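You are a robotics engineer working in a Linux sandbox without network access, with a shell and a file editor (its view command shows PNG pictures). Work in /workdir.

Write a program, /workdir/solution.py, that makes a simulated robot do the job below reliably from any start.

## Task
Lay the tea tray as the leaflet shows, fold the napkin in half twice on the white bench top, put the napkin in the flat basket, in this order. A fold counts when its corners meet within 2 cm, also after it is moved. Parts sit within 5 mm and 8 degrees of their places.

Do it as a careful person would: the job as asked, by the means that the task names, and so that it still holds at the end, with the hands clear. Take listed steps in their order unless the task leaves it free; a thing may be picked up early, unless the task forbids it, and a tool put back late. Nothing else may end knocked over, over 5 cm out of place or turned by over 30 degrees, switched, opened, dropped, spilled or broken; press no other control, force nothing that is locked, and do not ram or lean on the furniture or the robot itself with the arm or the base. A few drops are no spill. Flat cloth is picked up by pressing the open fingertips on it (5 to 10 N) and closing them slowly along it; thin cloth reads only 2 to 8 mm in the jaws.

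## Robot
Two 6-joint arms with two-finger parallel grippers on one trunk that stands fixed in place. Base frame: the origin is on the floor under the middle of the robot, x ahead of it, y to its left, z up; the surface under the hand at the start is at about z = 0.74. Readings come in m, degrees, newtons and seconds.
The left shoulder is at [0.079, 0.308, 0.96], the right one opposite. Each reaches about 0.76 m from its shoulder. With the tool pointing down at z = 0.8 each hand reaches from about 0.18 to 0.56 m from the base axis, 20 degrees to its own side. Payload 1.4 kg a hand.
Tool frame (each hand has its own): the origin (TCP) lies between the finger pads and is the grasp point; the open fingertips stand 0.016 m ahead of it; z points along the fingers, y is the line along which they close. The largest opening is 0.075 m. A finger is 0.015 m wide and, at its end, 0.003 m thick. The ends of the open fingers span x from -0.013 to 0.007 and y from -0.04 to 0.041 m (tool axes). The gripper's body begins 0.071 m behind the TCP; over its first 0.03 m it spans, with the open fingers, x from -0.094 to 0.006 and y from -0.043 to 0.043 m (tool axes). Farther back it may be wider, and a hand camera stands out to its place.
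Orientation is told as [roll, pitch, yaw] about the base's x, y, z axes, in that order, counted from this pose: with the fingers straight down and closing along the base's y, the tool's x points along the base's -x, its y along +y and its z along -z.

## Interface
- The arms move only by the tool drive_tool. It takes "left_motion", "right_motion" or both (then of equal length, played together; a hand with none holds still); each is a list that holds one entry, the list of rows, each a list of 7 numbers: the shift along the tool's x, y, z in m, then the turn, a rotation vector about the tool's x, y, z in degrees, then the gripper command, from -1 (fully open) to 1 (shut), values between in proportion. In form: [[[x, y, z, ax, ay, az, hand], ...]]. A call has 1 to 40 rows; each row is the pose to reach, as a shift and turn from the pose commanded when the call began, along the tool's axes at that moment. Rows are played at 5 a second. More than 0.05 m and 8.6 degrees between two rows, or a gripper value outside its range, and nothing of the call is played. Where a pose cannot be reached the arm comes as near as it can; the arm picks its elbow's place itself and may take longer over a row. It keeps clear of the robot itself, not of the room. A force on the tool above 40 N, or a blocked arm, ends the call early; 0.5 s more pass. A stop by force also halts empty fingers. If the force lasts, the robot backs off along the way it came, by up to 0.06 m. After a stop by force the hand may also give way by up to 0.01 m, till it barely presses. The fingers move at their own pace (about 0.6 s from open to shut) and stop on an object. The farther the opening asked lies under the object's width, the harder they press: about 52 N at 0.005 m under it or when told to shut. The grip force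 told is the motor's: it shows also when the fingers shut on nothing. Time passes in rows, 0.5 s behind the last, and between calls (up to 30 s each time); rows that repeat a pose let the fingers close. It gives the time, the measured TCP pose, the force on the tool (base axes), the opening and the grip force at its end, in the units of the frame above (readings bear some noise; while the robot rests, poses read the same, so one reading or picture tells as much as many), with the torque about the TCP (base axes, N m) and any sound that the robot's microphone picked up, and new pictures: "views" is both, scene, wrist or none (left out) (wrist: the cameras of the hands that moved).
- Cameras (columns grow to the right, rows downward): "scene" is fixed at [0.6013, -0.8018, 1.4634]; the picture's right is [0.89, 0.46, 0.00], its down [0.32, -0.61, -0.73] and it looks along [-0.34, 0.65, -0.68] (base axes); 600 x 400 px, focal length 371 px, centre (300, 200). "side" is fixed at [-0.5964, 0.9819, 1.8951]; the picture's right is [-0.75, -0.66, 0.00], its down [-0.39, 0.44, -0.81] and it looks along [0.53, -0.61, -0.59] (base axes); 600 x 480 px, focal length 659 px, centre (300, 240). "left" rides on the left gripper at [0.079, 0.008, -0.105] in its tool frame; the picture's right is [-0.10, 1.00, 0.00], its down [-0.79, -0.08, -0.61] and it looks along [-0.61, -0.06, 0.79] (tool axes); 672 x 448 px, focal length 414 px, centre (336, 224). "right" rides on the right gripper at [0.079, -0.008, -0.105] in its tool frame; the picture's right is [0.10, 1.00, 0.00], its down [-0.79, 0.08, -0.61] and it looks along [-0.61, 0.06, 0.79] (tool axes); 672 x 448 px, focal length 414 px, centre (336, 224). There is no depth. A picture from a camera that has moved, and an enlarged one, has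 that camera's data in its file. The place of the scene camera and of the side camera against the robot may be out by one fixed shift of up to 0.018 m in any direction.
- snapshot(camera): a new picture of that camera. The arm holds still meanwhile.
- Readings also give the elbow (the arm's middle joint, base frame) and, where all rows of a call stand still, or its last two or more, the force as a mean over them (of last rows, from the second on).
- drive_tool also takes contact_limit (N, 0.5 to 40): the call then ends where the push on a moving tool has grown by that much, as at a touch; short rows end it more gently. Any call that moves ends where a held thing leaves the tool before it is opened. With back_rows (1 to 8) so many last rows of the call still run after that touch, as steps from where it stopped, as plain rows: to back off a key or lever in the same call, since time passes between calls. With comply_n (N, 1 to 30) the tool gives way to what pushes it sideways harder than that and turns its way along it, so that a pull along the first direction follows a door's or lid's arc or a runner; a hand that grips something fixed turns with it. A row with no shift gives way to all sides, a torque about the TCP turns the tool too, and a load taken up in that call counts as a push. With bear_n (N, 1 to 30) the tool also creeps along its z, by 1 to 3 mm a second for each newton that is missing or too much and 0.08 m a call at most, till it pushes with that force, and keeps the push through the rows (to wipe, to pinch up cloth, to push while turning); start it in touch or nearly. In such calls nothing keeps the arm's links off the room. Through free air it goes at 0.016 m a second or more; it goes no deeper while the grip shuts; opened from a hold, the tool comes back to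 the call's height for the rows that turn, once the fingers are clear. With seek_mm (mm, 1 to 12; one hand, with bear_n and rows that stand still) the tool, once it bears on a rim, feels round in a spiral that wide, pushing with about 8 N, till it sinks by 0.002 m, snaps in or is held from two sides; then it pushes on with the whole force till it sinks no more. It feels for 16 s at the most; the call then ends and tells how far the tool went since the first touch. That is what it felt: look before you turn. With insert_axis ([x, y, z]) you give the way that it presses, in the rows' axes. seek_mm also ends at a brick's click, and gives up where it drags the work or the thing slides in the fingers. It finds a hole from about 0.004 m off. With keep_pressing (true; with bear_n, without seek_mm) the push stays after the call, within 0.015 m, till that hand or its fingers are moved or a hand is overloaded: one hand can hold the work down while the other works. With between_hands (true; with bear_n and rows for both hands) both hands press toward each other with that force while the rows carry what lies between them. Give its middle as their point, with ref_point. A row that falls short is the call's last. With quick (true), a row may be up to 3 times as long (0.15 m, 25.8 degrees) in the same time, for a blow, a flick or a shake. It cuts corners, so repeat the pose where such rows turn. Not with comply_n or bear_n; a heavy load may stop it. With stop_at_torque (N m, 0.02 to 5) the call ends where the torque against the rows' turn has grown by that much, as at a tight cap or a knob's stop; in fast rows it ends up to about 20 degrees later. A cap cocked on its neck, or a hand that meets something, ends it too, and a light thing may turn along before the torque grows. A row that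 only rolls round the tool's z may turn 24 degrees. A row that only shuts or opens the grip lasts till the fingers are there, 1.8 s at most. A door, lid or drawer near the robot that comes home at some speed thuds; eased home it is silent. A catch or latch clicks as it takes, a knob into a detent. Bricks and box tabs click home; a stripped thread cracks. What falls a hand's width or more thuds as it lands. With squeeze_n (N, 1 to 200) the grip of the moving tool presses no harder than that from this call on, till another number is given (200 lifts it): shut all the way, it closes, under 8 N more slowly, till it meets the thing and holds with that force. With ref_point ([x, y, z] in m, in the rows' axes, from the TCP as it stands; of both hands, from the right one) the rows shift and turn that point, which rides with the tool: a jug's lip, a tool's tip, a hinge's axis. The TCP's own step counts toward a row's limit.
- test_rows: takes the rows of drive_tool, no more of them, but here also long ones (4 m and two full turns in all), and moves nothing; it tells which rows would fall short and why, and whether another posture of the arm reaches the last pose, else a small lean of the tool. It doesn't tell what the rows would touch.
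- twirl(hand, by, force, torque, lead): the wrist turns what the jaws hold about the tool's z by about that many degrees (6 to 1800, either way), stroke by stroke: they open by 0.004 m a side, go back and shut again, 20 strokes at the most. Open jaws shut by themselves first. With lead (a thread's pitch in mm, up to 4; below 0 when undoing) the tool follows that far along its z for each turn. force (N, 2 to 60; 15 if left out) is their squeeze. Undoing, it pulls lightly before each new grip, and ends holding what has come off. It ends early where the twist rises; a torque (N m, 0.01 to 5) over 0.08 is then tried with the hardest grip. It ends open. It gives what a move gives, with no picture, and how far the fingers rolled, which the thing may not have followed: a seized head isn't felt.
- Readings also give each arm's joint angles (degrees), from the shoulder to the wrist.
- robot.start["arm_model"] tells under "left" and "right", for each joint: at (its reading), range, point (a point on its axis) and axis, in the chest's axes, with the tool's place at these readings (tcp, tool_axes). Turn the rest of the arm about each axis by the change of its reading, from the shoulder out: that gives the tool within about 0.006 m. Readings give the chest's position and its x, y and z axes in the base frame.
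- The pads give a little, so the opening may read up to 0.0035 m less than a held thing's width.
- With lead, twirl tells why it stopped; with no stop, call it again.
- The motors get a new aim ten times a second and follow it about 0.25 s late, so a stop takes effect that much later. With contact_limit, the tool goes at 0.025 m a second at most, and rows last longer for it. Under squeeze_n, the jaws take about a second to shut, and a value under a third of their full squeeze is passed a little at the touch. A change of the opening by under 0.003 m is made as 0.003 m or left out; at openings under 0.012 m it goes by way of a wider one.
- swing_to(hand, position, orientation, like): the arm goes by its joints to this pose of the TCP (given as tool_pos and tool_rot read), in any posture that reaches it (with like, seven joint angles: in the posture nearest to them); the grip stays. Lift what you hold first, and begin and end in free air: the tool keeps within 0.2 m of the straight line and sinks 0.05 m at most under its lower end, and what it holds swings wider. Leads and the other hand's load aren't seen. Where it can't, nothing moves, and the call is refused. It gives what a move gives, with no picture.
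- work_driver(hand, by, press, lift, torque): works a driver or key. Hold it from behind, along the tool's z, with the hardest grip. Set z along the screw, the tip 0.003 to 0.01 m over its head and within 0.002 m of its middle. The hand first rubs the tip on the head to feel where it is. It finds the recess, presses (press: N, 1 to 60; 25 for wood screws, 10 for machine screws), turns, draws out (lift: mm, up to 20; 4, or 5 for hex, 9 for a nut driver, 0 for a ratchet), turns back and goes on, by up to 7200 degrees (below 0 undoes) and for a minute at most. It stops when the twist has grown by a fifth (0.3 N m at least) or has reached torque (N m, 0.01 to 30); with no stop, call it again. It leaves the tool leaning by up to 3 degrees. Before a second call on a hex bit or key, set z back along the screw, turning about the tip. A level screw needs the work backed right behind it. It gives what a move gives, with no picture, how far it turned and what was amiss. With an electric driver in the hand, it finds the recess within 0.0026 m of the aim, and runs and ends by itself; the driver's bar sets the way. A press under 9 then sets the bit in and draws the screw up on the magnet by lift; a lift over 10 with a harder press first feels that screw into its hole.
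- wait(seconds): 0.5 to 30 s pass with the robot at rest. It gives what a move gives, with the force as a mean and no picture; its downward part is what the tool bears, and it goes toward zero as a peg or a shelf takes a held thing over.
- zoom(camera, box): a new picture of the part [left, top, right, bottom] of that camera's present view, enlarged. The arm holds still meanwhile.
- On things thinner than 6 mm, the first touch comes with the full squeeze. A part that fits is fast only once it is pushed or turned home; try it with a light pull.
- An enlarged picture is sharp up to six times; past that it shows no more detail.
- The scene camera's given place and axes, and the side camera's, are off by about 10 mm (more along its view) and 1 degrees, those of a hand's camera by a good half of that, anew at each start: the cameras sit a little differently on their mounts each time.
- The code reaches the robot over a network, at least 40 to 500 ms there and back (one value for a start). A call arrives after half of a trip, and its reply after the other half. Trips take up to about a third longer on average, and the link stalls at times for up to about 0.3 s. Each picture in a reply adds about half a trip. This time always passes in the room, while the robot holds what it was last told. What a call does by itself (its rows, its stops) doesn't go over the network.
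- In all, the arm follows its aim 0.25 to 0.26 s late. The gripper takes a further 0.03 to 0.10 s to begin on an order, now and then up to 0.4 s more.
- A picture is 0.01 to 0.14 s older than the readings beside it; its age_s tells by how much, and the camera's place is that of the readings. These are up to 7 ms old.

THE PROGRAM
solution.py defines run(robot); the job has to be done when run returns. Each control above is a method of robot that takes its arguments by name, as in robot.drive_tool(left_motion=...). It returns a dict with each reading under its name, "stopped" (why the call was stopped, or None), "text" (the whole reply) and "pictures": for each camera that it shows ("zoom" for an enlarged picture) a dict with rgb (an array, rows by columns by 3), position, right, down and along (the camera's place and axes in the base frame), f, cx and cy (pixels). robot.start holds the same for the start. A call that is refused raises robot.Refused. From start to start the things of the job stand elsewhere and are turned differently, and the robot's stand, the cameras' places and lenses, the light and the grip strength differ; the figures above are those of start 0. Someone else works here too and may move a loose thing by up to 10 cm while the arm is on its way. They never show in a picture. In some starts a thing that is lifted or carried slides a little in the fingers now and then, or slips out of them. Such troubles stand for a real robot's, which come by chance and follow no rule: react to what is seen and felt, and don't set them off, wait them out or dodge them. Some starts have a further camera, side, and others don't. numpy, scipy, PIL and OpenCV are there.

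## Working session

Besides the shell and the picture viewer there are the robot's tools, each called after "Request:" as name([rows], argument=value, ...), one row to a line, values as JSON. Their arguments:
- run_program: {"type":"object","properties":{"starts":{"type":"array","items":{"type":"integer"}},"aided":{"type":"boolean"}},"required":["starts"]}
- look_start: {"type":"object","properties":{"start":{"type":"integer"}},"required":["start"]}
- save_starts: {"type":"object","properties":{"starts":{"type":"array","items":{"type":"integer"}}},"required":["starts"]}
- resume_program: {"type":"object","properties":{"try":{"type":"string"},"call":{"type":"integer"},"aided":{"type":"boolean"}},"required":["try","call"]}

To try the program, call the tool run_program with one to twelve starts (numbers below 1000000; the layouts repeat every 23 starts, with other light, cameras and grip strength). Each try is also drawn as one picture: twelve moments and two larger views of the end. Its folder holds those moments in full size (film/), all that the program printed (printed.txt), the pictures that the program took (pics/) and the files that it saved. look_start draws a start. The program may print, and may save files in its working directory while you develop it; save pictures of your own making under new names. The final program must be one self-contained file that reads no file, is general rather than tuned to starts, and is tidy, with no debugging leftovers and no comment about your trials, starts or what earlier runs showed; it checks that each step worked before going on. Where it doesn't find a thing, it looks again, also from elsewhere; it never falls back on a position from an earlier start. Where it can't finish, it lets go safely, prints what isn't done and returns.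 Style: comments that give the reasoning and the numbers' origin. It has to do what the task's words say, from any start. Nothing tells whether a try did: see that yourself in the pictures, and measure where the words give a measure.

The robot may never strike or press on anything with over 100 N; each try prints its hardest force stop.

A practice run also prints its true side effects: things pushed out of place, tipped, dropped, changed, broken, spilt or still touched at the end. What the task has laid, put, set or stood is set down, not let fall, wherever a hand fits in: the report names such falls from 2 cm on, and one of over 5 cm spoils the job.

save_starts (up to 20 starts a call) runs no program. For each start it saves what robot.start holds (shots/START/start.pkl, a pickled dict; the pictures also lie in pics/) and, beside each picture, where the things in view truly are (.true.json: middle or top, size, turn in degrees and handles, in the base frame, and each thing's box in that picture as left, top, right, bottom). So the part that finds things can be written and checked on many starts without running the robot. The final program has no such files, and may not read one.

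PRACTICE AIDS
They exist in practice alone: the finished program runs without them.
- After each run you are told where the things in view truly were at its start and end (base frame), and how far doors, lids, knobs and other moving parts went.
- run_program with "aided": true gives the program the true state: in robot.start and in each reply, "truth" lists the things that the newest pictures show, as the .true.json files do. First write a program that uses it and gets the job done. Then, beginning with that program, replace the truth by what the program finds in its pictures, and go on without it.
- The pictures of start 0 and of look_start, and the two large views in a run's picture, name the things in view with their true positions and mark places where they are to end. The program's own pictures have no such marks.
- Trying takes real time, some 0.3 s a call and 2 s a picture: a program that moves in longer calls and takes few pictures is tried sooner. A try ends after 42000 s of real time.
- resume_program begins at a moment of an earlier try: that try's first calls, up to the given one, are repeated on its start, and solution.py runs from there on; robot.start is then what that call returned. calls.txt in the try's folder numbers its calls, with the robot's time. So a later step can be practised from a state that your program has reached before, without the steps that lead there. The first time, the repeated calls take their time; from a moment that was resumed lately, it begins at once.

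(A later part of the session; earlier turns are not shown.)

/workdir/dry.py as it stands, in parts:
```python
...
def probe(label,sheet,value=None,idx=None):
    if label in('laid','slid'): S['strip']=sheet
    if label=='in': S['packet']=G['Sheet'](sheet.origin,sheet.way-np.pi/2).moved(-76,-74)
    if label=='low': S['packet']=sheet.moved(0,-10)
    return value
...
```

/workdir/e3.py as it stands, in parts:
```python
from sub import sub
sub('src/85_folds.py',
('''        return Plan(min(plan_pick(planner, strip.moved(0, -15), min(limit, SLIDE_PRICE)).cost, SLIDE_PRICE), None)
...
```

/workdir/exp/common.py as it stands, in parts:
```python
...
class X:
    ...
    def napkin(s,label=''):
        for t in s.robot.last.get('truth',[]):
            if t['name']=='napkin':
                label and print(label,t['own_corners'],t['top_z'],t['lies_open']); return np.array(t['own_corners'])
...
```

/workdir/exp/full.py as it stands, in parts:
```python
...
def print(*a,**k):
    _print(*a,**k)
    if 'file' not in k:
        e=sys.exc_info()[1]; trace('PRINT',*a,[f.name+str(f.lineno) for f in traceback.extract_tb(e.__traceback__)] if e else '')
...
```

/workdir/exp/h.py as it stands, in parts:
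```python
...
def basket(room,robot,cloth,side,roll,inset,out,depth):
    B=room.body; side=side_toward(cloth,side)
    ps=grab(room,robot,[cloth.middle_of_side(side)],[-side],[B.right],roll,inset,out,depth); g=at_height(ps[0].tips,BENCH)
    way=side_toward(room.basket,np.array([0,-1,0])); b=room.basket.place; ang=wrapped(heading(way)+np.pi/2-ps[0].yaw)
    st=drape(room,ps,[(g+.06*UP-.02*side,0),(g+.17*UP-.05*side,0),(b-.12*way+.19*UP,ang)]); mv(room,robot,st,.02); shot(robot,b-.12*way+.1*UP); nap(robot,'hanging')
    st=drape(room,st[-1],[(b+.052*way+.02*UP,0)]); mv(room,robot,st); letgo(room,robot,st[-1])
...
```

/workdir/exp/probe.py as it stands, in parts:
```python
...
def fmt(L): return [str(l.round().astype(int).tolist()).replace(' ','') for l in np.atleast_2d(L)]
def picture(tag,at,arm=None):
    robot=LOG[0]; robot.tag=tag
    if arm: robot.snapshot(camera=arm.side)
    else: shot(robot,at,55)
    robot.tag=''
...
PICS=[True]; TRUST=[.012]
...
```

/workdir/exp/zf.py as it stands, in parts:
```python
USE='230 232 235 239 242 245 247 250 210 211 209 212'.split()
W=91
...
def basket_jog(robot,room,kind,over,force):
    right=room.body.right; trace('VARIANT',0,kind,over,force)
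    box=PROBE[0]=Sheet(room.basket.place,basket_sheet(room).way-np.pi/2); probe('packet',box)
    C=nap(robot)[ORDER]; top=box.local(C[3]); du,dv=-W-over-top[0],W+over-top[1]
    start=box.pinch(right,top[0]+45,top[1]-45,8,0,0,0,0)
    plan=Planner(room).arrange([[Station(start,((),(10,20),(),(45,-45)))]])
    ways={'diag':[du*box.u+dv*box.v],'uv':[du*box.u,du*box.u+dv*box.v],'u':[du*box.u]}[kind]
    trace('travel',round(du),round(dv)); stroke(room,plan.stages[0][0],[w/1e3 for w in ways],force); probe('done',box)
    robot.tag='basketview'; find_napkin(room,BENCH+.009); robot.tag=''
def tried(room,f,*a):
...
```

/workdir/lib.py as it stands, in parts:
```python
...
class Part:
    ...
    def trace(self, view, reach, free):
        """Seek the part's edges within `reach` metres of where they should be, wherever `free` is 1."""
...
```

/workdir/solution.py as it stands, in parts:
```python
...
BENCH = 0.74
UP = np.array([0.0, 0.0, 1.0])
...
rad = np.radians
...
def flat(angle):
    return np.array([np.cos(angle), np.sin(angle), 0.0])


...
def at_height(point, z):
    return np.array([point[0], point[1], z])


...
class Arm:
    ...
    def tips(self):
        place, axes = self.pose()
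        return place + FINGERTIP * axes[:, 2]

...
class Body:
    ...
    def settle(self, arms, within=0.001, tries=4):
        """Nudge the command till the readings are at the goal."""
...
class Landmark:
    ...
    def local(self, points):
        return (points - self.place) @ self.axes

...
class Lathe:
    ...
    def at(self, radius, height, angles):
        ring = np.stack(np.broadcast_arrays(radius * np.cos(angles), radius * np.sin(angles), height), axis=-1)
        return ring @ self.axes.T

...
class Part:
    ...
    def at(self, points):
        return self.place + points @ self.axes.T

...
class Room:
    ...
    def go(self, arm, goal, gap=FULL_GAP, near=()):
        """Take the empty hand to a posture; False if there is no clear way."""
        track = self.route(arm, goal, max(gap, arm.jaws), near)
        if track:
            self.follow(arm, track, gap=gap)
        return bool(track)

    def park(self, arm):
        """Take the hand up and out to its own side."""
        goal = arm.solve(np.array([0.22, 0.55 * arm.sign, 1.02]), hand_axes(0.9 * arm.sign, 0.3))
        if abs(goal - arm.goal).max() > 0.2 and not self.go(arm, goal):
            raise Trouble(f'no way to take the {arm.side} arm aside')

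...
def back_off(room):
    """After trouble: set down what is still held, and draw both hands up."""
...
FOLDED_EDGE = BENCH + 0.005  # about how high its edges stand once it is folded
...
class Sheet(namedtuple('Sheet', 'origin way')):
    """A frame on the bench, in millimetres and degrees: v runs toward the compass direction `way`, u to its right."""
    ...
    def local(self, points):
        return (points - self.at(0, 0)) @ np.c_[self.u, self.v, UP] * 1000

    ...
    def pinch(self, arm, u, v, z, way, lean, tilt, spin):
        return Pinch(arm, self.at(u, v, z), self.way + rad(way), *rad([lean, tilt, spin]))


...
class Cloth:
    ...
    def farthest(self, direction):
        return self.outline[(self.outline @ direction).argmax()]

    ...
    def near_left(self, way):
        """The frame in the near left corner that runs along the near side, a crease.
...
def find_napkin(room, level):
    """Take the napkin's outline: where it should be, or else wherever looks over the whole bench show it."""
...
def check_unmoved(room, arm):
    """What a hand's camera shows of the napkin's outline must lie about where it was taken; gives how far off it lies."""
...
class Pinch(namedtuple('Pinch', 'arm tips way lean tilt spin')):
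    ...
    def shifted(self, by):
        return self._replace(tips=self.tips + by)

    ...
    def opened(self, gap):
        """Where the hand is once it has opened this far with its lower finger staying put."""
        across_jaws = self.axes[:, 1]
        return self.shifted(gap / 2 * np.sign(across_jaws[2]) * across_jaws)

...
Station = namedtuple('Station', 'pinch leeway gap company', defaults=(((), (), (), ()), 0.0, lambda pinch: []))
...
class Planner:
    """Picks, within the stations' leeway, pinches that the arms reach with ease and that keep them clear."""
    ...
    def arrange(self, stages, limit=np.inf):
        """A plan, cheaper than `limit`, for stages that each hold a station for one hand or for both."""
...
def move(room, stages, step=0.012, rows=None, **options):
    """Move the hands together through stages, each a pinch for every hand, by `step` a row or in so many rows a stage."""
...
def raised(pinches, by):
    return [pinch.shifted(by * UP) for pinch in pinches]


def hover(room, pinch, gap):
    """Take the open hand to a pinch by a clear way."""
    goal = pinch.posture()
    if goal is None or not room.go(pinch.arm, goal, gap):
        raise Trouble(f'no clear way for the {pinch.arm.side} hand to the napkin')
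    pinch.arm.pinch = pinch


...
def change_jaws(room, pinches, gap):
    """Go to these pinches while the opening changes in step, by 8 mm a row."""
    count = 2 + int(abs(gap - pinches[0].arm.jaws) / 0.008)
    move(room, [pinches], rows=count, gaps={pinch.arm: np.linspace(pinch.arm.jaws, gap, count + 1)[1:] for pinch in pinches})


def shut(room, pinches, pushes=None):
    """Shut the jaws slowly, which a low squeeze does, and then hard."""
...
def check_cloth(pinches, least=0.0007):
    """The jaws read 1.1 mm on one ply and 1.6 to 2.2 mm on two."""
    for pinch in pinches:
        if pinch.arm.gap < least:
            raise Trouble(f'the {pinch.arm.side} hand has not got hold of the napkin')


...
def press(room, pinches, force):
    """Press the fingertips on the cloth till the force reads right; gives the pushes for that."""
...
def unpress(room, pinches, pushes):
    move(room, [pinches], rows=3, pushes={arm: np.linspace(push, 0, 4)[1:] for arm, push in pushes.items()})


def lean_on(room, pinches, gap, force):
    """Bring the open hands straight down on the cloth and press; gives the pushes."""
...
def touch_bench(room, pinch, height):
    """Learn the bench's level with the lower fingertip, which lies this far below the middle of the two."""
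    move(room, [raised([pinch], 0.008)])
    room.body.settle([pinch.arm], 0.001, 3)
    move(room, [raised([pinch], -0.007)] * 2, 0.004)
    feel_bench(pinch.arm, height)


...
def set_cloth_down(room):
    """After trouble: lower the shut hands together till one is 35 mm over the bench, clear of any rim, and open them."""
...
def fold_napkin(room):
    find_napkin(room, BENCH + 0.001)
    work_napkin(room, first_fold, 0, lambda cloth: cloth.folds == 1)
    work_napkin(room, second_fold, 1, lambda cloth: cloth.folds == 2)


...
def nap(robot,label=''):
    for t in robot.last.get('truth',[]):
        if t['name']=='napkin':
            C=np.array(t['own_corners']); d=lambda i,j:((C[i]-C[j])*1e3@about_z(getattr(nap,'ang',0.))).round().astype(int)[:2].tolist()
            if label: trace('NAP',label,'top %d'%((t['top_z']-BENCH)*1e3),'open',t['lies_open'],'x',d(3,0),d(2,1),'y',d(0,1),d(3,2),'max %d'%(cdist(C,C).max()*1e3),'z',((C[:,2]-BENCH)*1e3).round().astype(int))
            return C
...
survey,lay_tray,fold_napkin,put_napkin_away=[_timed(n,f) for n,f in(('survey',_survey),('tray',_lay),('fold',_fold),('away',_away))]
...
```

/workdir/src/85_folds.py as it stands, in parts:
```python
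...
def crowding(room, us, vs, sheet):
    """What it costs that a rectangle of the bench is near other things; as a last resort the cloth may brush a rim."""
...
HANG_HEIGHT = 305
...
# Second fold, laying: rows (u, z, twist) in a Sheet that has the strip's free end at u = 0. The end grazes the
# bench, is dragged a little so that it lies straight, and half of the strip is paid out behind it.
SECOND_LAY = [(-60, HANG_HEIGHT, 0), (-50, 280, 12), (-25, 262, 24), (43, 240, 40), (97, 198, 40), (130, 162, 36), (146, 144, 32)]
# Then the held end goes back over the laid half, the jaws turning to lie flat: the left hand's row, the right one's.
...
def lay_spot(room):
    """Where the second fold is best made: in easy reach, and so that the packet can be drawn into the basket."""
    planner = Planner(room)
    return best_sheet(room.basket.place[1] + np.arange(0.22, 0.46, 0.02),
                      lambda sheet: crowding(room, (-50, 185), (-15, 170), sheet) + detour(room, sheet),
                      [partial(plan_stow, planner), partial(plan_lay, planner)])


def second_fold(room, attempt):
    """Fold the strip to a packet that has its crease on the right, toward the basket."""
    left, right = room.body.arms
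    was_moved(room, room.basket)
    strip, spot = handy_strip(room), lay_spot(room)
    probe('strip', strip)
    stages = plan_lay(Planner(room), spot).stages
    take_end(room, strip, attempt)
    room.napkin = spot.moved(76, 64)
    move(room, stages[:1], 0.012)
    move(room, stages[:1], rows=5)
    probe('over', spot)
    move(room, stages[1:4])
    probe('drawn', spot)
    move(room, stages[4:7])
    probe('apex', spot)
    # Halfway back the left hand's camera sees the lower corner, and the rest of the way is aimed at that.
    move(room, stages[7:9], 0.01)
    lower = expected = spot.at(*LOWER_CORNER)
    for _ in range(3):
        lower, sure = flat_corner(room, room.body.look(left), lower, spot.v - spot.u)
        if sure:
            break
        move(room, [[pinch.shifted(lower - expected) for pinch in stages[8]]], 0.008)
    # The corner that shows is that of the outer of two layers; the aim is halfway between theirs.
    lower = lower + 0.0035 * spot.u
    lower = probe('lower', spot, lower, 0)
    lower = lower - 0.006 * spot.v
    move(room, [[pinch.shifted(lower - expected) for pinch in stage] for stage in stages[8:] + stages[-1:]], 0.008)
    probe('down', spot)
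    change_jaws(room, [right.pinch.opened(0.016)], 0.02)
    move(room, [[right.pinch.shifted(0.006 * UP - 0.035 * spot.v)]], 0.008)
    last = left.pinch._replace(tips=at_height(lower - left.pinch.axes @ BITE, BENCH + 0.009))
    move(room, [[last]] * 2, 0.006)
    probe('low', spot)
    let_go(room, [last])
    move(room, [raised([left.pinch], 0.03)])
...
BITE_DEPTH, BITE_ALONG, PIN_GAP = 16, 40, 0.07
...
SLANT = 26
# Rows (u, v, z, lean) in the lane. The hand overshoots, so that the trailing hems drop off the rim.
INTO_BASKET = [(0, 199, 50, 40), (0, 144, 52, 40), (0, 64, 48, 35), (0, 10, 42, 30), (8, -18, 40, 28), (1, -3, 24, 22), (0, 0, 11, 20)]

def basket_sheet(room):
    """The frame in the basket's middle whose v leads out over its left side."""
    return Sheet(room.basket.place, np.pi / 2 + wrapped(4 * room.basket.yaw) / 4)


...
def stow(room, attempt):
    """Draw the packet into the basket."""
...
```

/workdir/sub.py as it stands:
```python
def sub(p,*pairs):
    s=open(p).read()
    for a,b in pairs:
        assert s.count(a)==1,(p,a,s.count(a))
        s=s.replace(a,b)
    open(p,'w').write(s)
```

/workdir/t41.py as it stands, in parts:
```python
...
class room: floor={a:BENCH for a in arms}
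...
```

```bash
cd /workdir; for d in runs/047_start*; do echo $d; grep -E " (over|drawn|apex|lower|down) " $d/trace.txt | cut -c1-150; done | head -80; cat src/25_body.py | sed -n 1,113p
```

```text
runs/047_start211
84 down [-0.9,-0.6,0.6] [4.4,-1.2,0.7]
122 down [-2.9,0.4,1.9] [-3.6,0.3,2.7]
153 down [-0.3,-0.4,1.3] [1.1,0.6,0.1]
181 down [-1.5,-1.1,-0.2] [-0.5,-0.7,2.1]
211 down [2.1,-0.5,10.4] [0.4,0.4,1.8]
234 down [0.2,-1.1,0.2] [0.1,-1.7,0.9]
262 down [-1.,-0.1,0.4] [-0.9,0.8,0.9]
290 down [1.,0.4,1.3] [0.5,-0.1,1.8]
330 down [0.3,0.6,1.1] [1.2,0.8,1.2]
356 down [0.4,-0.4,0.9] [1.1,1.1,2.9]
383 down [0.8,2.1,1.7] [-1.9,-2.4,1.9]
410 down [0.6,0.3,0.9] [-1.5,-0.5,1.5]
442 down [0.,0.1,-0.] [2.1,4.8,0.4]
504 over [-29,121,21] [-52,133,28] [-66,156,311] [-62,146,309] 2.1 1.9 
505 drawn [-4,125,1] [-24,128,1] [35,156,248] [39,146,246] 2.1 1.9 
506 apex [1,131,1] [-14,129,5] [135,158,149] [139,149,148] 2.1 1.9 
508 lower [4,132,1] [-11,131,5] [58,155,94] [63,146,93] seen [-9,127,0] off 7
509 down [6,0,-15] [-9,-1,-11] [0,5,13] [3,-4,12] at [-2,132,16] MAX 28 2.1 1.9 
runs/047_start236
84 down [3.6,2.4,1.] [0.4,-0.5,-0.1]
167 down [0.1,0.4,0.7] [0.6,-0.8,1.6]
198 down [1.9,0.8,9.5] [-2.1,-0.4,1.3]
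224 down [0.9,-0.5,0.2] [-0.2,-0.1,1.4]
252 down [0.3,0.9,0.2] [0.3,0.,3.2]
281 down [-0.1,-0.2,2.4] [0.6,0.5,4.7]
321 down [-0.2,-0.2,0.7] [-1.2,-0.3,0.9]
351 down [1.8,3.5,2.3] [-0.8,-0.2,-0.3]
381 down [0.,-0.7,0.6] [0.3,0.8,3.4]
408 down [0.7,0.8,1.2] [-1.4,-1.5,0.1]
437 down [1.1,0.,2.9] [-3.7,-0.1,4.8]
532 over [-40,116,23] [-51,128,32] [-74,149,317] [-69,140,313] 2.2 2.2 
533 drawn [-20,115,1] [-25,122,2] [28,150,252] [35,141,248] 2.2 2.2 
534 apex [-18,119,1] [-23,123,2] [133,151,159] [138,142,155] 2.2 2.2 
538 lower [-15,120,1] [-19,124,2] [37,133,100] [43,124,98] seen [-17,120,0] off 1
539 down [3,1,-14] [-3,5,-13] [-3,1,14] [4,-7,13] at [-15,120,15] MAX 29 2.2 2.2 
runs/047_start239
82 down [1.6,-1.3,2.3] [-1.5,-0.2,-0.9]
113 down [2.,0.6,11.8] [1.1,2.3,2.5]
142 down [0.2,0.1,0.8] [-3.1,-3.5,-1.]
171 down [1.,-0.8,1.5] [0.7,-0.3,2.2]
199 down [1.4,0.9,-0.1] [-0.7,1.3,2.2]
230 down [1.8,-0.9,1.8] [-0.3,0.3,2.3]
263 down [0.7,1.4,-0.9] [-2.8,-6.6,1.4]
290 down [10.3,9.,9.4] [-0.2,-0.6,9.6]
314 down [0.5,0.,0.7] [0.4,-0.1,1.3]
400 over [-60,123,31] [-64,113,36] [-73,157,305] [-69,147,308] 2.2 2.0 
401 drawn [18,136,1] [2,120,1] [26,157,240] [29,146,243] 2.2 2.0 
402 apex [14,134,1] [2,113,2] [130,155,141] [133,143,145] 2.2 2.0 
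404 lower [14,134,1] [3,113,6] [56,153,89] [59,142,92] seen [15,133,0] off 11
405 down [-5,2,-13] [-15,-16,-12] [10,13,11] [10,1,13] at [17,129,14] MAX 44 2.2 2.0 
runs/047_start245
84 down [1.9,0.4,1.] [1.7,0.2,1.4]
112 down [0.9,2.,-0.2] [1.7,1.6,0.5]
140 down [2.9,0.6,9.6] [0.,-1.2,0.9]
184 down [-1.4,-0.7,-0.1] [-0.2,0.2,1.9]
215 down [0.3,0.2,1.] [1.1,0.8,2.9]
245 down [2.8,-0.9,1.] [-1.8,1.9,0.9]
271 down [-0.8,0.2,0.3] [-0.5,-0.7,2.]
298 down [-0.2,-0.4,1.9] [0.,0.5,3.6]
325 down [-0.6,-1.2,0.7] [-2.6,-2.7,-0.5]
354 down [0.7,0.4,0.3] [-0.2,0.6,1.8]
382 down [0.8,0.7,1.] [-0.5,0.5,0.8]
407 down [0.5,0.3,0.5] [0.6,-0.4,1.2]
489 over [-35,139,34] [-56,133,37] [-73,152,312] [-68,140,312] 2.0 2.0 
490 drawn [18,147,1] [10,148,1] [30,152,251] [35,141,251] 2.0 2.0 
491 apex [12,155,1] [3,152,3] [132,152,155] [137,141,154] 2.0 2.0 
493 lower [12,155,1] [3,152,2] [57,153,99] [62,142,99] seen [5,149,0] off 4
494 down [2,2,-15] [-7,0,-13] [0,4,14] [5,-7,14] at [8,152,16] MAX 30 2.0 2.0 
runs/047_start247
86 down [2.1,0.3,1.7] [-0.6,-1.5,1.1]
113 down [-1.,-0.5,-0.7] [-1.9,-0.8,0.9]
145 down [1.4,-1.2,9.] [0.2,0.6,1.8]
196 down [0.6,-0.,0.3] [0.,0.6,1.7]
223 down [0.3,-0.6,1.3] [0.5,0.2,1.]
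255 down [-0.2,0.4,2.] [0.1,0.1,5.2]
282 down [1.,-0.4,0.7] [-0.4,-0.3,3.1]
314 down [1.7,0.7,3.6] [1.6,3.7,0.9]
345 down [0.4,1.4,1.6] [0.7,-0.3,0.4]
414 over [-22,128,33] [-41,138,37] [-70,153,308] [-68,142,311] 2.2 1.8 
class Body:
    """Moves the arms and takes their pictures."""

    def __init__(self, robot):
        self.robot = robot
        self.left, self.right = self.arms = Arm(robot.start, 'left'), Arm(robot.start, 'right')

    def other(self, arm):
        return self.right if arm is self.left else self.left

    def take(self, reply):
        for arm in self.arms:
            arm.read(reply)
        return reply

    def play(self, tracks, gaps=None, pushes=None, cloth=False, **options):
        """Play joint tracks ({arm: rows}) of equal length; gaps and pushes give each arm's opening and downward push.

        Limp cloth can set off the robot's slip stop while it is still held, so with `cloth` the move goes on after that.
        It also goes on where the robot, to spare its trunk, stays up to 12 mm short of a row.
        """
        count, first = len(next(iter(tracks.values()))), 0
        plans = {arm: (track, np.broadcast_to((gaps or {}).get(arm, arm.jaws), count),
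                       np.broadcast_to((pushes or {}).get(arm, 0.0), count)) for arm, track in tracks.items()}
        while first < count:
            motions = {arm.side + '_motion': arm.rows(*(column[first:first + 40] for column in plan))
                       for arm, plan in plans.items()}
            try:
                reply = self.take(self.robot.drive_tool(**motions, **options))
            except self.robot.Refused as refusal:
                reply = {'stopped': f'refused: {refusal}', 'text': ''}
            slip = cloth and re.search(r'row (\d+).*left the tool', reply['stopped'] or '')
            short = re.findall(r'(left|right) hand out of reach[^(]*?(\d+) \(.*?short by ([\d.]+) m', reply['text'])
            for side, last_row, _ in short:
                arm = getattr(self, side)
                if int(last_row) == min(40, count - first):
                    arm.aim = arm.chain(arm.q + arm.drag + arm.sag)[:2]
            first += int(slip[1]) if slip else 40
            if slip:
                for arm in tracks:
                    arm.goal, arm.aim = arm.q.copy(), arm.chain(arm.q)[:2]
                first = min(first, count - 1)
            elif reply['stopped'] or reply['text'].count('out of reach') > sum(float(by) <= 0.012 for _, _, by in short):
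                trace('STOP', reply['stopped'], short)
                for arm in tracks:
                    self.lose_aim(arm)
                return False
        return True

    @staticmethod
    def lose_aim(arm):
        """After a stop the robot's command lies about where the arm is."""
        arm.goal, arm.drag, arm.sag = arm.q.copy(), np.zeros(6), np.zeros(6)
        arm.aim = arm.chain(arm.q)[:2]

    def renew_aim(self, arm):
        """In free air, command the present pose outright, so that the command is known again."""
        place, axes = arm.chain(arm.q)[:2]
        angles = Rotation.from_matrix(axes @ FINGERS_DOWN).as_euler('xyz', degrees=True)
        self.lose_aim(arm)
        try:
            self.take(self.robot.swing_to(hand=arm.side, position=place.tolist(), orientation=angles.tolist(),
                                          like=np.insert(np.degrees(arm.q), 2, 0.0).tolist()))
        except self.robot.Refused:
            pass

    def settle(self, arms, within=0.001, tries=4):
        """Nudge the command till the readings are at the goal."""
        for _ in range(tries):
            off = [arm for arm in arms if np.linalg.norm(arm.pose()[0] - arm.pose(arm.goal)[0]) > within]
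            if not off:
                break
            for arm in off:
                arm.learn_miss()
            self.play({arm: [arm.goal] for arm in off})

    def look(self, arm):
        picture = self.robot.snapshot(camera=arm.side)['pictures'][arm.side]
        return View(picture, arm)


def filled(corners, step):
    """Joint postures with more put between them, so that no joint turns by over `step` at once."""
    return [corners[0]] + [q for a, b in zip(corners, corners[1:])
                           for q in np.linspace(a, b, 2 + int(abs(b - a).max() / step))[1:]]


def paced(arm, corners, step, sweep=rad(6.5)):
    """Rows through joint postures, at most `step` metres and `sweep` apart, easing in and out."""
    fine = np.array(filled(corners, 0.1))
    poses = [arm.pose(q) for q in fine]
    lengths = [max(np.linalg.norm(b[0] - a[0]) / step, np.linalg.norm(turn_of(b[1] @ a[1].T)) / sweep, 1e-6)
               for a, b in zip(poses, poses[1:])]
    along = np.r_[0, np.cumsum(lengths)]
    count = int(np.ceil(along[-1] + 1))
    speeds = np.minimum(1, 0.5 * np.minimum(np.arange(1, count + 1), np.arange(count, 0, -1)))
    marks = np.cumsum(speeds) / speeds.sum() * along[-1]
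    return np.array([np.interp(marks, along, column) for column in fine.T]).T


def straight(arm, start, place, axes, spacing=0.015):
    """Postures along a straight line from posture `start` to a pose, or None."""
    p, r = arm.pose(start)
    swing = turn_of(axes @ r.T)
    count = int(max(np.linalg.norm(place - p) / spacing, np.linalg.norm(swing) / 0.12)) + 1
    track = [start]
    for t in np.arange(1, count + 1) / count:
        track.append(arm.solve(p + t * (place - p), turn(t * swing) @ r, track[-1]))
        if track[-1] is None:
            return None
    return track
```

```bash
cd /workdir; python3 - <<'E'
import glob,re,numpy as np
for d in sorted(glob.glob('runs/04[567]_start*')):
    g={}
    for l in open(d+'/trace.txt'):
        w=l.split()
        if len(w)>2 and w[1] in('over','drawn','apex') and w[2][0]=='[':
            g[w[1]]=np.array([list(map(int,m.split(','))) for m in re.findall(r'\[(-?\d+,-?\d+,-?\d+)\]',l)][:4])
    if len(g)==3: print(d[5:],*[f"{k} u {g[k][0,0]:4d},{g[k][1,0]:4d} v {g[k][0,1]:3d},{g[k][1,1]:3d} z {g[k][0,2]:2d},{g[k][1,2]:2d} |" for k in g])
E
cat mk.sh; sed -n 1,60p exp/probe.py | head -3; cat dev_util.py | head -70
```

```text
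045_start210 over u  -11, -18 v 125,125 z 28,35 | drawn u    0,  -2 v 132,132 z  1, 2 | apex u   -2,  -4 v 142,142 z  1, 3 |
045_start211 over u  -39, -63 v 123,122 z 10,26 | drawn u  -24, -14 v 123,135 z  1, 1 | apex u  -25, -17 v 123,133 z  1, 2 |
045_start230 over u  -55, -66 v 148,120 z 34,37 | drawn u    0, -20 v 142,116 z  1, 1 | apex u    1, -11 v 155,133 z  1, 4 |
045_start232 over u  -25, -29 v 125,132 z 26,32 | drawn u  -16, -20 v 134,137 z  1, 2 | apex u  -16, -21 v 138,140 z  1, 2 |
045_start235 over u  -38, -40 v 116,124 z 21,28 | drawn u  -18, -23 v 114,121 z  1, 2 | apex u  -18, -24 v 116,120 z  1, 2 |
045_start239 over u  -58, -66 v 118,117 z 20,25 | drawn u  -10,  -9 v 124,125 z  1, 2 | apex u  -14, -15 v 128,129 z  1, 2 |
045_start242 over u  -30, -68 v 130,121 z 29,29 | drawn u   -5, -14 v 128,126 z  1, 1 | apex u   -8, -15 v 130,128 z  1, 2 |
045_start245 over u  -22, -51 v 123,126 z 31,37 | drawn u   -4,  -7 v 130,130 z  1, 1 | apex u   -6, -10 v 134,134 z  1, 3 |
045_start247 over u  -32, -55 v 137,126 z 28,33 | drawn u    0,  -2 v 135,132 z  1, 1 | apex u    6,   1 v 151,147 z  1, 2 |
045_start250 over u  -47, -62 v 114,117 z 15,23 | drawn u  -29, -27 v 114,123 z  1, 1 | apex u  -22, -21 v 119,126 z  1, 2 |
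046_start209 over u  -43, -39 v 122,130 z 21,31 | drawn u  -10, -15 v 125,135 z  1, 1 | apex u  -16, -21 v 130,138 z  1, 2 |
046_start210 over u  -24, -32 v 130,132 z 25,32 | drawn u    2,  -2 v 130,130 z  1, 1 | apex u   -5, -10 v 137,136 z  1, 1 |
046_start212 over u  -34, -55 v 125,129 z 24,29 | drawn u  -18, -29 v 123,123 z  1, 1 | apex u  -18, -26 v 127,124 z  1, 2 |
046_start230 over u  -14, -18 v 117,119 z 30,35 | drawn u   -3, -10 v 142,142 z  1, 1 | apex u   -6, -13 v 145,144 z  1, 3 |
046_start232 over u  -32, -38 v 120,126 z 23,31 | drawn u  -14, -21 v 136,138 z  1, 1 | apex u  -15, -22 v 141,141 z  1, 3 |
046_start235 over u  -37, -37 v 118,125 z 24,31 | drawn u   -9, -14 v 117,121 z  1, 2 | apex u  -14, -19 v 124,126 z  1, 2 |
046_start239 over u  -57, -65 v 116,118 z 17,24 | drawn u   -7, -11 v 115,118 z  1, 2 | apex u  -13, -17 v 124,126 z  1, 3 |
046_start242 over u  -36, -46 v 116,125 z 22,30 | drawn u  -20, -25 v 118,123 z  1, 2 | apex u  -19, -23 v 122,125 z  1, 2 |
046_start245 over u  -48, -60 v 113,114 z 16,24 | drawn u  -28, -31 v 121,125 z  1, 3 | apex u  -23, -25 v 121,125 z  1, 5 |
046_start247 over u  -36, -44 v 131,116 z 29,32 | drawn u    7, -12 v 126,110 z  1, 1 | apex u   -2,  -9 v 144,140 z  1, 4 |
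046_start250 over u  -49, -63 v 108,116 z 14,23 | drawn u  -28, -27 v 102,123 z  1, 1 | apex u  -24, -31 v 111,118 z  1, 3 |
047_start211 over u  -29, -52 v 121,133 z 21,28 | drawn u   -4, -24 v 125,128 z  1, 1 | apex u    1, -14 v 131,129 z  1, 5 |
047_start236 over u  -40, -51 v 116,128 z 23,32 | drawn u  -20, -25 v 115,122 z  1, 2 | apex u  -18, -23 v 119,123 z  1, 2 |
047_start239 over u  -60, -64 v 123,113 z 31,36 | drawn u   18,   2 v 136,120 z  1, 1 | apex u   14,   2 v 134,113 z  1, 2 |
047_start245 over u  -35, -56 v 139,133 z 34,37 | drawn u   18,  10 v 147,148 z  1, 1 | apex u   12,   3 v 155,152 z  1, 3 |
047_start247 over u  -22, -41 v 128,138 z 33,37 | drawn u    4, -17 v 134,129 z  1, 1 | apex u    8,  -9 v 141,133 z  1, 2 |
047_start248 drawn u  -16, -24 v 110,112 z  1, 2 | over u  -52, -58 v 105,108 z 14,20 | apex u  -21, -30 v 115,114 z  1, 2 |
047_start251 over u  -36, -40 v 119,121 z 30,36 | drawn u   -1, -11 v 125,128 z  1, 1 | apex u   -5, -13 v 131,131 z  1, 1 |
047_start252 over u  -41, -41 v 123,128 z 27,34 | drawn u    1,  -7 v 134,136 z  1, 1 | apex u    0,  -8 v 140,139 z  1, 2 |
047_start254 over u  -24, -29 v 120,122 z 28,36 | drawn u    1,  -7 v 136,137 z  1, 1 | apex u   -5, -13 v 141,140 z  1, 1 |
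047_start256 over u  -34, -37 v 123,128 z 25,31 | drawn u   -5, -20 v 118,123 z  1, 1 | apex u   -9, -21 v 125,124 z  1, 3 |
047_start261 over u  -50, -63 v 128,122 z 24,29 | drawn u   22,   5 v 153,150 z  1, 1 | apex u   15,   0 v 156,150 z  1, 2 |
047_start263 over u  -27, -38 v 125,122 z 24,30 | drawn u   13, -30 v 128,140 z  1, 1 | apex u   21, -22 v 139,141 z  1, 1 |
#!/bin/sh
cd /workdir; cat src/*.py exp/devlog.py exp/cals.py exp/nap.py "$@" > solution.py
ROOM=[None]; ORDER=[2,1,0,3]
SHOTS={'fin':(40,90,40),'apex':(90,70,60),'low':(75,70,20),'gripped':(100,70,10),'entry':(0,200,10),'in':(0,0,20)}
def fmt(L): return [str(l.round().astype(int).tolist()).replace(' ','') for l in np.atleast_2d(L)]
import pickle, json, numpy as np, cv2
from PIL import Image
def load(s): return pickle.load(open(f'/workdir/shots/{s}/start.pkl','rb'))
def truth(s):
    import glob
    out=[]
    for f in glob.glob(f'/workdir/shots/{s}/pics/*.true.json'):
        for t in json.load(open(f))['things']:
            key=(t['name'],tuple(t.get('centre',t.get('top'))))
            if key not in [k for k,_ in out]: out.append((key,t))
    return [t for _,t in out]
def sheet(ims,cols,path,labels=None):
    h=max(i.shape[0] for i in ims); w=max(i.shape[1] for i in ims)
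    rows=(len(ims)+cols-1)//cols
    S=np.zeros((rows*h,cols*w,3),np.uint8)
    for k,i in enumerate(ims):
        i=np.ascontiguousarray(i).copy()
        if i.ndim==2: i=np.dstack([i]*3)
        if labels: cv2.putText(i,str(labels[k]),(4,16),0,0.55,(255,255,0),2)
        S[k//cols*h:k//cols*h+i.shape[0],k%cols*w:k%cols*w+i.shape[1]]=i
    Image.fromarray(S).save(path)
def loadlog(run):
    L=pickle.load(open(f'/workdir/runs/{run}/log.pkl','rb'))
    last=L['start']
    for e in L['log']:
        if 'clock' in e['r']: last=e['r']
        e['last']=last
    return L
def pic(e):
    c,p=next(iter(e['r']['pictures'].items()))
    return dict(p,rgb=cv2.imdecode(p['png'],1))
```

```bash
cd /workdir
python3 - <<'E'
from sub import sub
sub('src/85_folds.py',
("""SECOND_LAY = [(-60, HANG_HEIGHT, 0), (-50, 280, 12), (-25, 262, 24), (43, 240, 40), (97, 198, 40), (130, 162, 36), (146, 144, 32)]""",
"""SECOND_LAY = [(-90, HANG_HEIGHT, 0), (-80, 280, 12), (-52, 260, 24), (20, 242, 36), (78, 222, 40), (118, 198, 40), (135, 165, 36),
              (146, 144, 32)]"""),
("# bench, is dragged a little so that it lies straight,","# bench, is dragged till its layers lie straight,"),
("crowding(room, (-50, 185), (-15, 170), sheet)","crowding(room, (-70, 185), (-15, 170), sheet)"),
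("""    move(room, stages[1:4])
    probe('drawn', spot)
    move(room, stages[4:7])
    probe('apex', spot)
    # Halfway back the left hand's camera sees the lower corner, and the rest of the way is aimed at that.
    move(room, stages[7:9], 0.01)
""","""    move(room, stages[1:6])
    probe('drawn', spot)
    move(room, stages[6:-4])
    probe('apex', spot)
    # Halfway back the left hand's camera sees the lower corner, and the rest of the way is aimed at that.
    move(room, stages[-4:-2], 0.01)
"""),
("for pinch in stages[8]]], 0.008)","for pinch in stages[-3]]], 0.008)"),
("""    # The corner that shows is that of the outer of two layers; the aim is halfway between theirs.
    lower = lower + 0.0035 * spot.u
    lower = probe('lower', spot, lower, 0)
    lower = lower - 0.006 * spot.v
""","""    # The corner that shows is that of the longer of two layers; the aim is halfway between theirs.
    lower = lower + 0.0035 * spot.u
    lower = probe('lower', spot, lower, 0)
    # The upper corner creeps outward once it is let go.
    lower = lower + 0.004 * spot.u - 0.006 * spot.v
"""),
("for stage in stages[8:] + stages[-1:]], 0.008)","for stage in stages[-3:] + stages[-1:]], 0.008)"),
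("""# Rows (u, v, z, lean) in the lane. The hand overshoots, so that the trailing hems drop off the rim.
INTO_BASKET = [(0, 199, 50, 40), (0, 144, 52, 40), (0, 64, 48, 35), (0, 10, 42, 30), (8, -18, 40, 28), (1, -3, 24, 22), (0, 0, 11, 20)]""",
"""# Rows (u, v, z, lean) in the lane. The crease's drooping ends must clear the rim, and the hand keeps
# advancing as it comes down, so that the layers stay taut.
INTO_BASKET = [(0, 205, 62, 40), (0, 144, 66, 40), (0, 64, 54, 35), (0, 18, 42, 30), (0, 4, 26, 24), (0, 0, 11, 20)]"""))
E
cat > exp/zh.py <<'E'
USE='230 232 235 239 242 245 247 250 210 211 209 212'.split()
# lean, gap, depth, along, advance while closing, iron
SV=[(35,75,16,40,10,0),(50,56,28,76,4,12),(35,75,26,60,10,10)]
# A from hem, gap, close by, open to, force
WV=[(40,64,14,64,8),(42,75,21,75,8),(92,50,0,75,8),(45,55,14,55,11)]
def choose(k):
    global S_LEAN,S_GAP,BITE_DEPTH,BITE_ALONG,S_ADV,S_IRON,SLANT
    S_LEAN,S_GAP,BITE_DEPTH,BITE_ALONG,S_ADV,S_IRON=SV[k]
    SLANT=round(.85*np.degrees(np.arctan2(76-BITE_ALONG,76-BITE_DEPTH+S_IRON))); trace('VARIANT',k,*SV[k])
def lane(room):
    square = basket_sheet(room)
    return Sheet(square.at(BITE_ALONG - 81, BITE_DEPTH - S_IRON - 80), square.way - rad(SLANT))
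def scoop_company(grip):
    under, beside = (grip.opened(S_GAP/1e3).shifted(-back * flat(grip.way)) for back in (S_ADV/1e3, BITE_DEPTH/1e3+.02))
    return [under, beside, beside.shifted(0.04 * UP)]
def plan_stow(planner, packet, limit=np.inf, crease=152):
    (left, right), way_in, leeway = planner.gauges, lane(planner.room), ((), (-10, 10), (10, 20, -10, -20), ())
    pin = Station(packet.pinch(left, 40, 72, 0, -90, 30, 0, 0), ((15, -15, 30, -30), (-10, 10), (), ()), PIN_GAP,
                  lambda pinch: raised([pinch], 0.04))
    grip = packet.pinch(right, crease - BITE_DEPTH, BITE_ALONG, 1, 90, S_LEAN, 0, 90)
    stages = [[pin, Station(grip, ((-15,) if S_LEAN>40 else (), (-8,) if S_LEAN>40 else (), (10, -10, -20), ()), S_GAP/1e3, scoop_company)],
              [Station(grip.shifted((0.008+S_IRON/1e3) * packet.u + 0.021 * UP)._replace(lean=rad(min(S_LEAN,42))), leeway)]]
    stages += [[Station(way_in.pinch(right, u, v, z, SLANT, lean, 0, 90), leeway)] for u, v, z, lean in INTO_BASKET]
    return planner.arrange(stages, limit)
def take_packet(room, pin, grip):
    left, right = room.body.arms; packet=PACK[0]
    under, beside, above = scoop_company(grip)
    room.park(right)
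    hover(room, pin.shifted(0.04 * UP), PIN_GAP)
    hover(room, above, S_GAP/1e3)
    check_unmoved(room, right)
    touch_bench(room, beside, beside.tips[2] - grip.tips[2])
    move(room, [raised([beside], 0.005)], 0.005)
    move(room, [raised([pin], 0.016), [pin]], 0.005)
    pushes = press(room, [pin], 9 if S_IRON else 7)
    probe('down',packet)
    move(room, [raised([under], 0.002)], 0.005)
    room.body.settle([right], 0.001, 2)
    change_jaws(room, [grip.opened(0.012)], 0.012)
    if S_IRON:
        for _ in range(4):
            move(room, [[grip]], rows=1, gaps={right: 0.0}, squeeze_n=3)
            trace('light',round(right.gap*1e3,1))
            if right.gap<.006: break
        probe('low',packet)
        grip=grip.shifted(S_IRON/1e3*packet.u+.002*UP)
        move(room,[[grip]]*2,.004,squeeze_n=3)
        trace('ironed',round(right.gap*1e3,1),*fmt(packet.local(right.tips())-packet.local(grip.tips)),right.force.round(1))
    shut(room, [grip])
    unpress(room, [pin], pushes)
    move(room, [raised([pin], 0.04)], 0.008)
    room.park(left)
    check_cloth([grip])
PACK=[None]
def inch(room,corner,frame,name,A,gap,by,to,force,sign=1):
    right=room.body.right; mid=A+gap/2
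    st=Station(corner.pinch(right,mid,-34,8,0,0,0,0),((),(10,-10,20),(),()),max(gap,to)/1e3,lambda p:raised([p],.05))
    plan=Planner(room).arrange([[st]])
    if not plan.stages: trace('no plan'); return
    start=plan.stages[0][0]
    pushes=lean_on(room,[start],gap/1e3,force); p0=right.tips(); trace('WORM',name,A,gap,by,to,force,sign); probe('down',frame)
    went=0
    for a,b in ((gap,gap-by),(gap-by,to)):
        if a==b: continue
        went+=abs(a-b)/2; n=int(abs(a-b)/3.4)
        move(room,[[start.shifted(-sign*went/1e3*corner.u)]],rows=n,gaps={right:np.linspace(a,b,n+1)[1:]/1e3},pushes=pushes)
        move(room,[[right.pinch]],rows=1,pushes=pushes)
        trace('went',round(went),*fmt(corner.local(right.tips())-corner.local(p0)),round(right.gap*1e3,1),right.force.round(1)); probe('low',frame)
        if name<4 and b<a and PICK[0]: picture('ridge',None,right)
    unpress(room,[right.pinch],pushes); move(room,[raised([right.pinch],.05)],.008); probe('done',frame)
PICK=[True]
@guarded
def run(robot,room,n):
    i=USE.index(n) if n in USE else 0; choose(i%3); PICS[0]=False; TRUST[0]=1e9; right=room.body.right
    room.napkin=Sheet(at_height(nap(robot).mean(0),BENCH),0.)
    globals()['was_moved']=lambda room,thing:False
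    fold_napkin(room)
    PACK[0]=room.cloth.near_left(room.napkin.way)
    for attempt in range(2):
        try: stow(room,attempt); break
        except Trouble as e: trace('EMPTY',e); set_cloth_down(room); back_off(room); find_napkin(room,FOLDED_EDGE)
    frame=Sheet(room.basket.place,basket_sheet(room).way-np.pi/2); probe('basket',frame)
    robot.tag='basketview'; find_napkin(room,BENCH+.009); robot.tag=''
    square=room.napkin; corner=Sheet(room.cloth.farthest(square.v-square.u),square.way); L=frame.local(room.cloth.outline)
    trace('corner',*fmt(frame.local(corner.origin)),'turn',round(np.degrees(square.way-frame.way)),'box',L.min(0).round(),L.max(0).round())
    k=i%4
    inch(room,corner,frame,k,*WV[k]); PICK[0]=False
    robot.tag='basketview2'; find_napkin(room,BENCH+.009); robot.tag=''
    inch(room,corner,frame,k,*WV[k])
    inch(room,corner,frame,9,30,64,21,64,8,-1)
    k=(k+1+i//4)%4; inch(room,corner,frame,k,*WV[k])
E
./mk.sh exp/probe.py exp/zh.py; python3 chk.py solution.py | head; cat dry.py | head -40; cat t123.py
```

```text
unused param play gaps
unused param play pushes
unused param settle within
unused param filled step
unused param paced arm
unused param paced step
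unused param paced sweep
unused local paced marks
unused param finger_pixels shape
unused param rough_change seen
# dry run with an ideal napkin: dry.py 100,101 [v]
exec(open('t44.py').read().split("S={}")[0]); S={}
def trace(*a):
    if verbose or a[0] in("SHEET","GAVE UP","no plan","tilt","cost","EMPTY","travel") or 'Traceback' in str(a[0]): print(*[np.round(x,2) if isinstance(x,(float,np.ndarray)) else x for x in a],end=' | ')
def rect(sheet,us,vs):
    c=G['Cloth'].__new__(G['Cloth']); t=np.linspace(0,1,300)[:,None]; P=[sheet.at(u,v) for u,v in((us[0],vs[0]),(us[1],vs[0]),(us[1],vs[1]),(us[0],vs[1]))]
    c.outline=np.vstack([a+t*(b-a) for a,b in zip(P,P[1:]+P[:1])]); c.middle=c.outline.mean(0); c.way=sheet.way; c.size=np.array([np.ptp(us),np.ptp(vs)])/1e3; c.sure=np.ones(len(c.outline),bool); return c
def find(room,level):
    next(G['looks_at'](room,room.napkin.origin,[0],0,.38)); room.cloth=find0(room); room.napkin=room.cloth.squared(room.napkin.way)
def find0(room):
    if 'packet' in S: return rect(S['packet'],(0,152),(0,148))
    if 'strip' in S: return rect(S['strip'],(0,304),(0,148))
    C=G['nap'](G['LOG'][0]); return rect(G['Sheet'](C.mean(0),heading(C[3]-C[0])),(-152,152),(-152,152))
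def probe(label,sheet,value=None,idx=None):
    if label in('laid','slid'): S['strip']=sheet
    if label=='in': S['packet']=G['Sheet'](sheet.origin,sheet.way-np.pi/2).moved(-76,-74)
    if label=='low': S['packet']=sheet.moved(0,-10)
    return value
G.update(Body=FB,was_moved=lambda *a:False,nap=lambda r,l='',f=G['nap']:(f(r) if 'packet' not in S else np.tile(G['basket_sheet'](G['ROOM'][0]).at(60,65),(4,1))),check_unmoved=lambda *a:np.zeros(3),picture=lambda *a:None,probe=probe,find_napkin=find,raised_corner=lambda room,views,near,out:near+np.random.randn(3)*.004,flat_corner=lambda room,view,near,out:(at_height(near+np.random.randn(3)*.008,BENCH),True),
  save_room=lambda r,room: print(' rows',room.body.n,'apart',round(room.body.worst,3),'%.0fs'%(time.time()-t0)))
KEEP={k:list(G[k]) for k in('SECOND_LAY','FOLD_BACK')}
G['Room'].peer0=G['Room'].peer; G['Room'].peer=lambda s,a,spot,y,t,d: (s.peer0(a,spot,y,t,d) if d>.3 else print('peer',bool(s.peer0(a,spot,y,t,d)),end=' '))
for n in (sys.argv[1].split(',')):
    class R: start=dict(load(int(n)%23),truth=truth(int(n)%23)); Refused=Exception; wait=lambda **k:dict(R.start,pictures={})
    for k in KEEP: G[k][:]=KEEP[k]
    G['trace']=trace; S.clear(); G['os'].getcwd=lambda:'start'+n; print(n,end=' '); t0=time.time(); G['run'](R); sys.stdout.flush()
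import sys,time; from fake import *
exec(open('exp/cals.py').read())
def trace(*a): pass
import lib; lib.trace=trace; lib.probe=lambda *a:None
src=open('t45.py').read(); exec(src[src.index('def laid_room'):src.index('if __name__')])
BY={int(k)%23:k for k in CALS}
def tilts(plan): return ''.join('%d%s'%(round(abs(np.degrees(p.tilt))),'+-'[int(p.spin*p.arm.sign<0)]) for p in plan.stages[0])
def S(s): return '(%.2f,%.2f,%2d)'%(*s.origin[:2],round(np.degrees(s.way)))
class Done(Exception): pass
for n in map(int,sys.argv[1].split(',')):
    room,C=laid_room(n,BY.get(n,'100')); t0=time.time(); planner=Planner(room)
    left,right=(C[0]+C[3])/2,(C[1]+C[2])/2; line,half=Sheet((left+right)/2,heading(right-left)+np.pi/2),126
    out='%2d '%n
    try:
        s=strip_spot(planner,line,half); p=plan_first_fold(planner,line,half,s); pk=plan_pick(planner,s).cost
        out+='%s cr %2.0f f1 %2.0f %s pick %4.1f %ds'%(S(s),crowding(room,(0,305),(0,235),s),p.cost,tilts(p),pk,time.time()-t0); t0=time.time()
        if pk>SLIDE_PRICE:
            keep=lib.best_sheet; G=[]
            def bs(*a): G.append(keep(*a)); raise Done
            lib.best_sheet=bs
            try: lib.slide_strip(room,s)
            except Done: g=G[0]; out+=' SLIDE %s %.1f pick %.1f %ds'%(S(g),plan_slide(planner,s,g).cost,plan_pick(planner,g).cost,time.time()-t0)
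            finally: lib.best_sheet=keep
        t0=time.time(); spot=lay_spot(room); out+=' | lay %s cr %.0f %.1f stow %.1f det %.1f %ds'%(S(spot),crowding(room,(-50,185),(-15,170),spot),plan_lay(planner,spot).cost,plan_stow(planner,spot).cost,detour(room,spot),time.time()-t0)
    except Trouble as e: out+=' NONE'
    print(out,flush=True)
```

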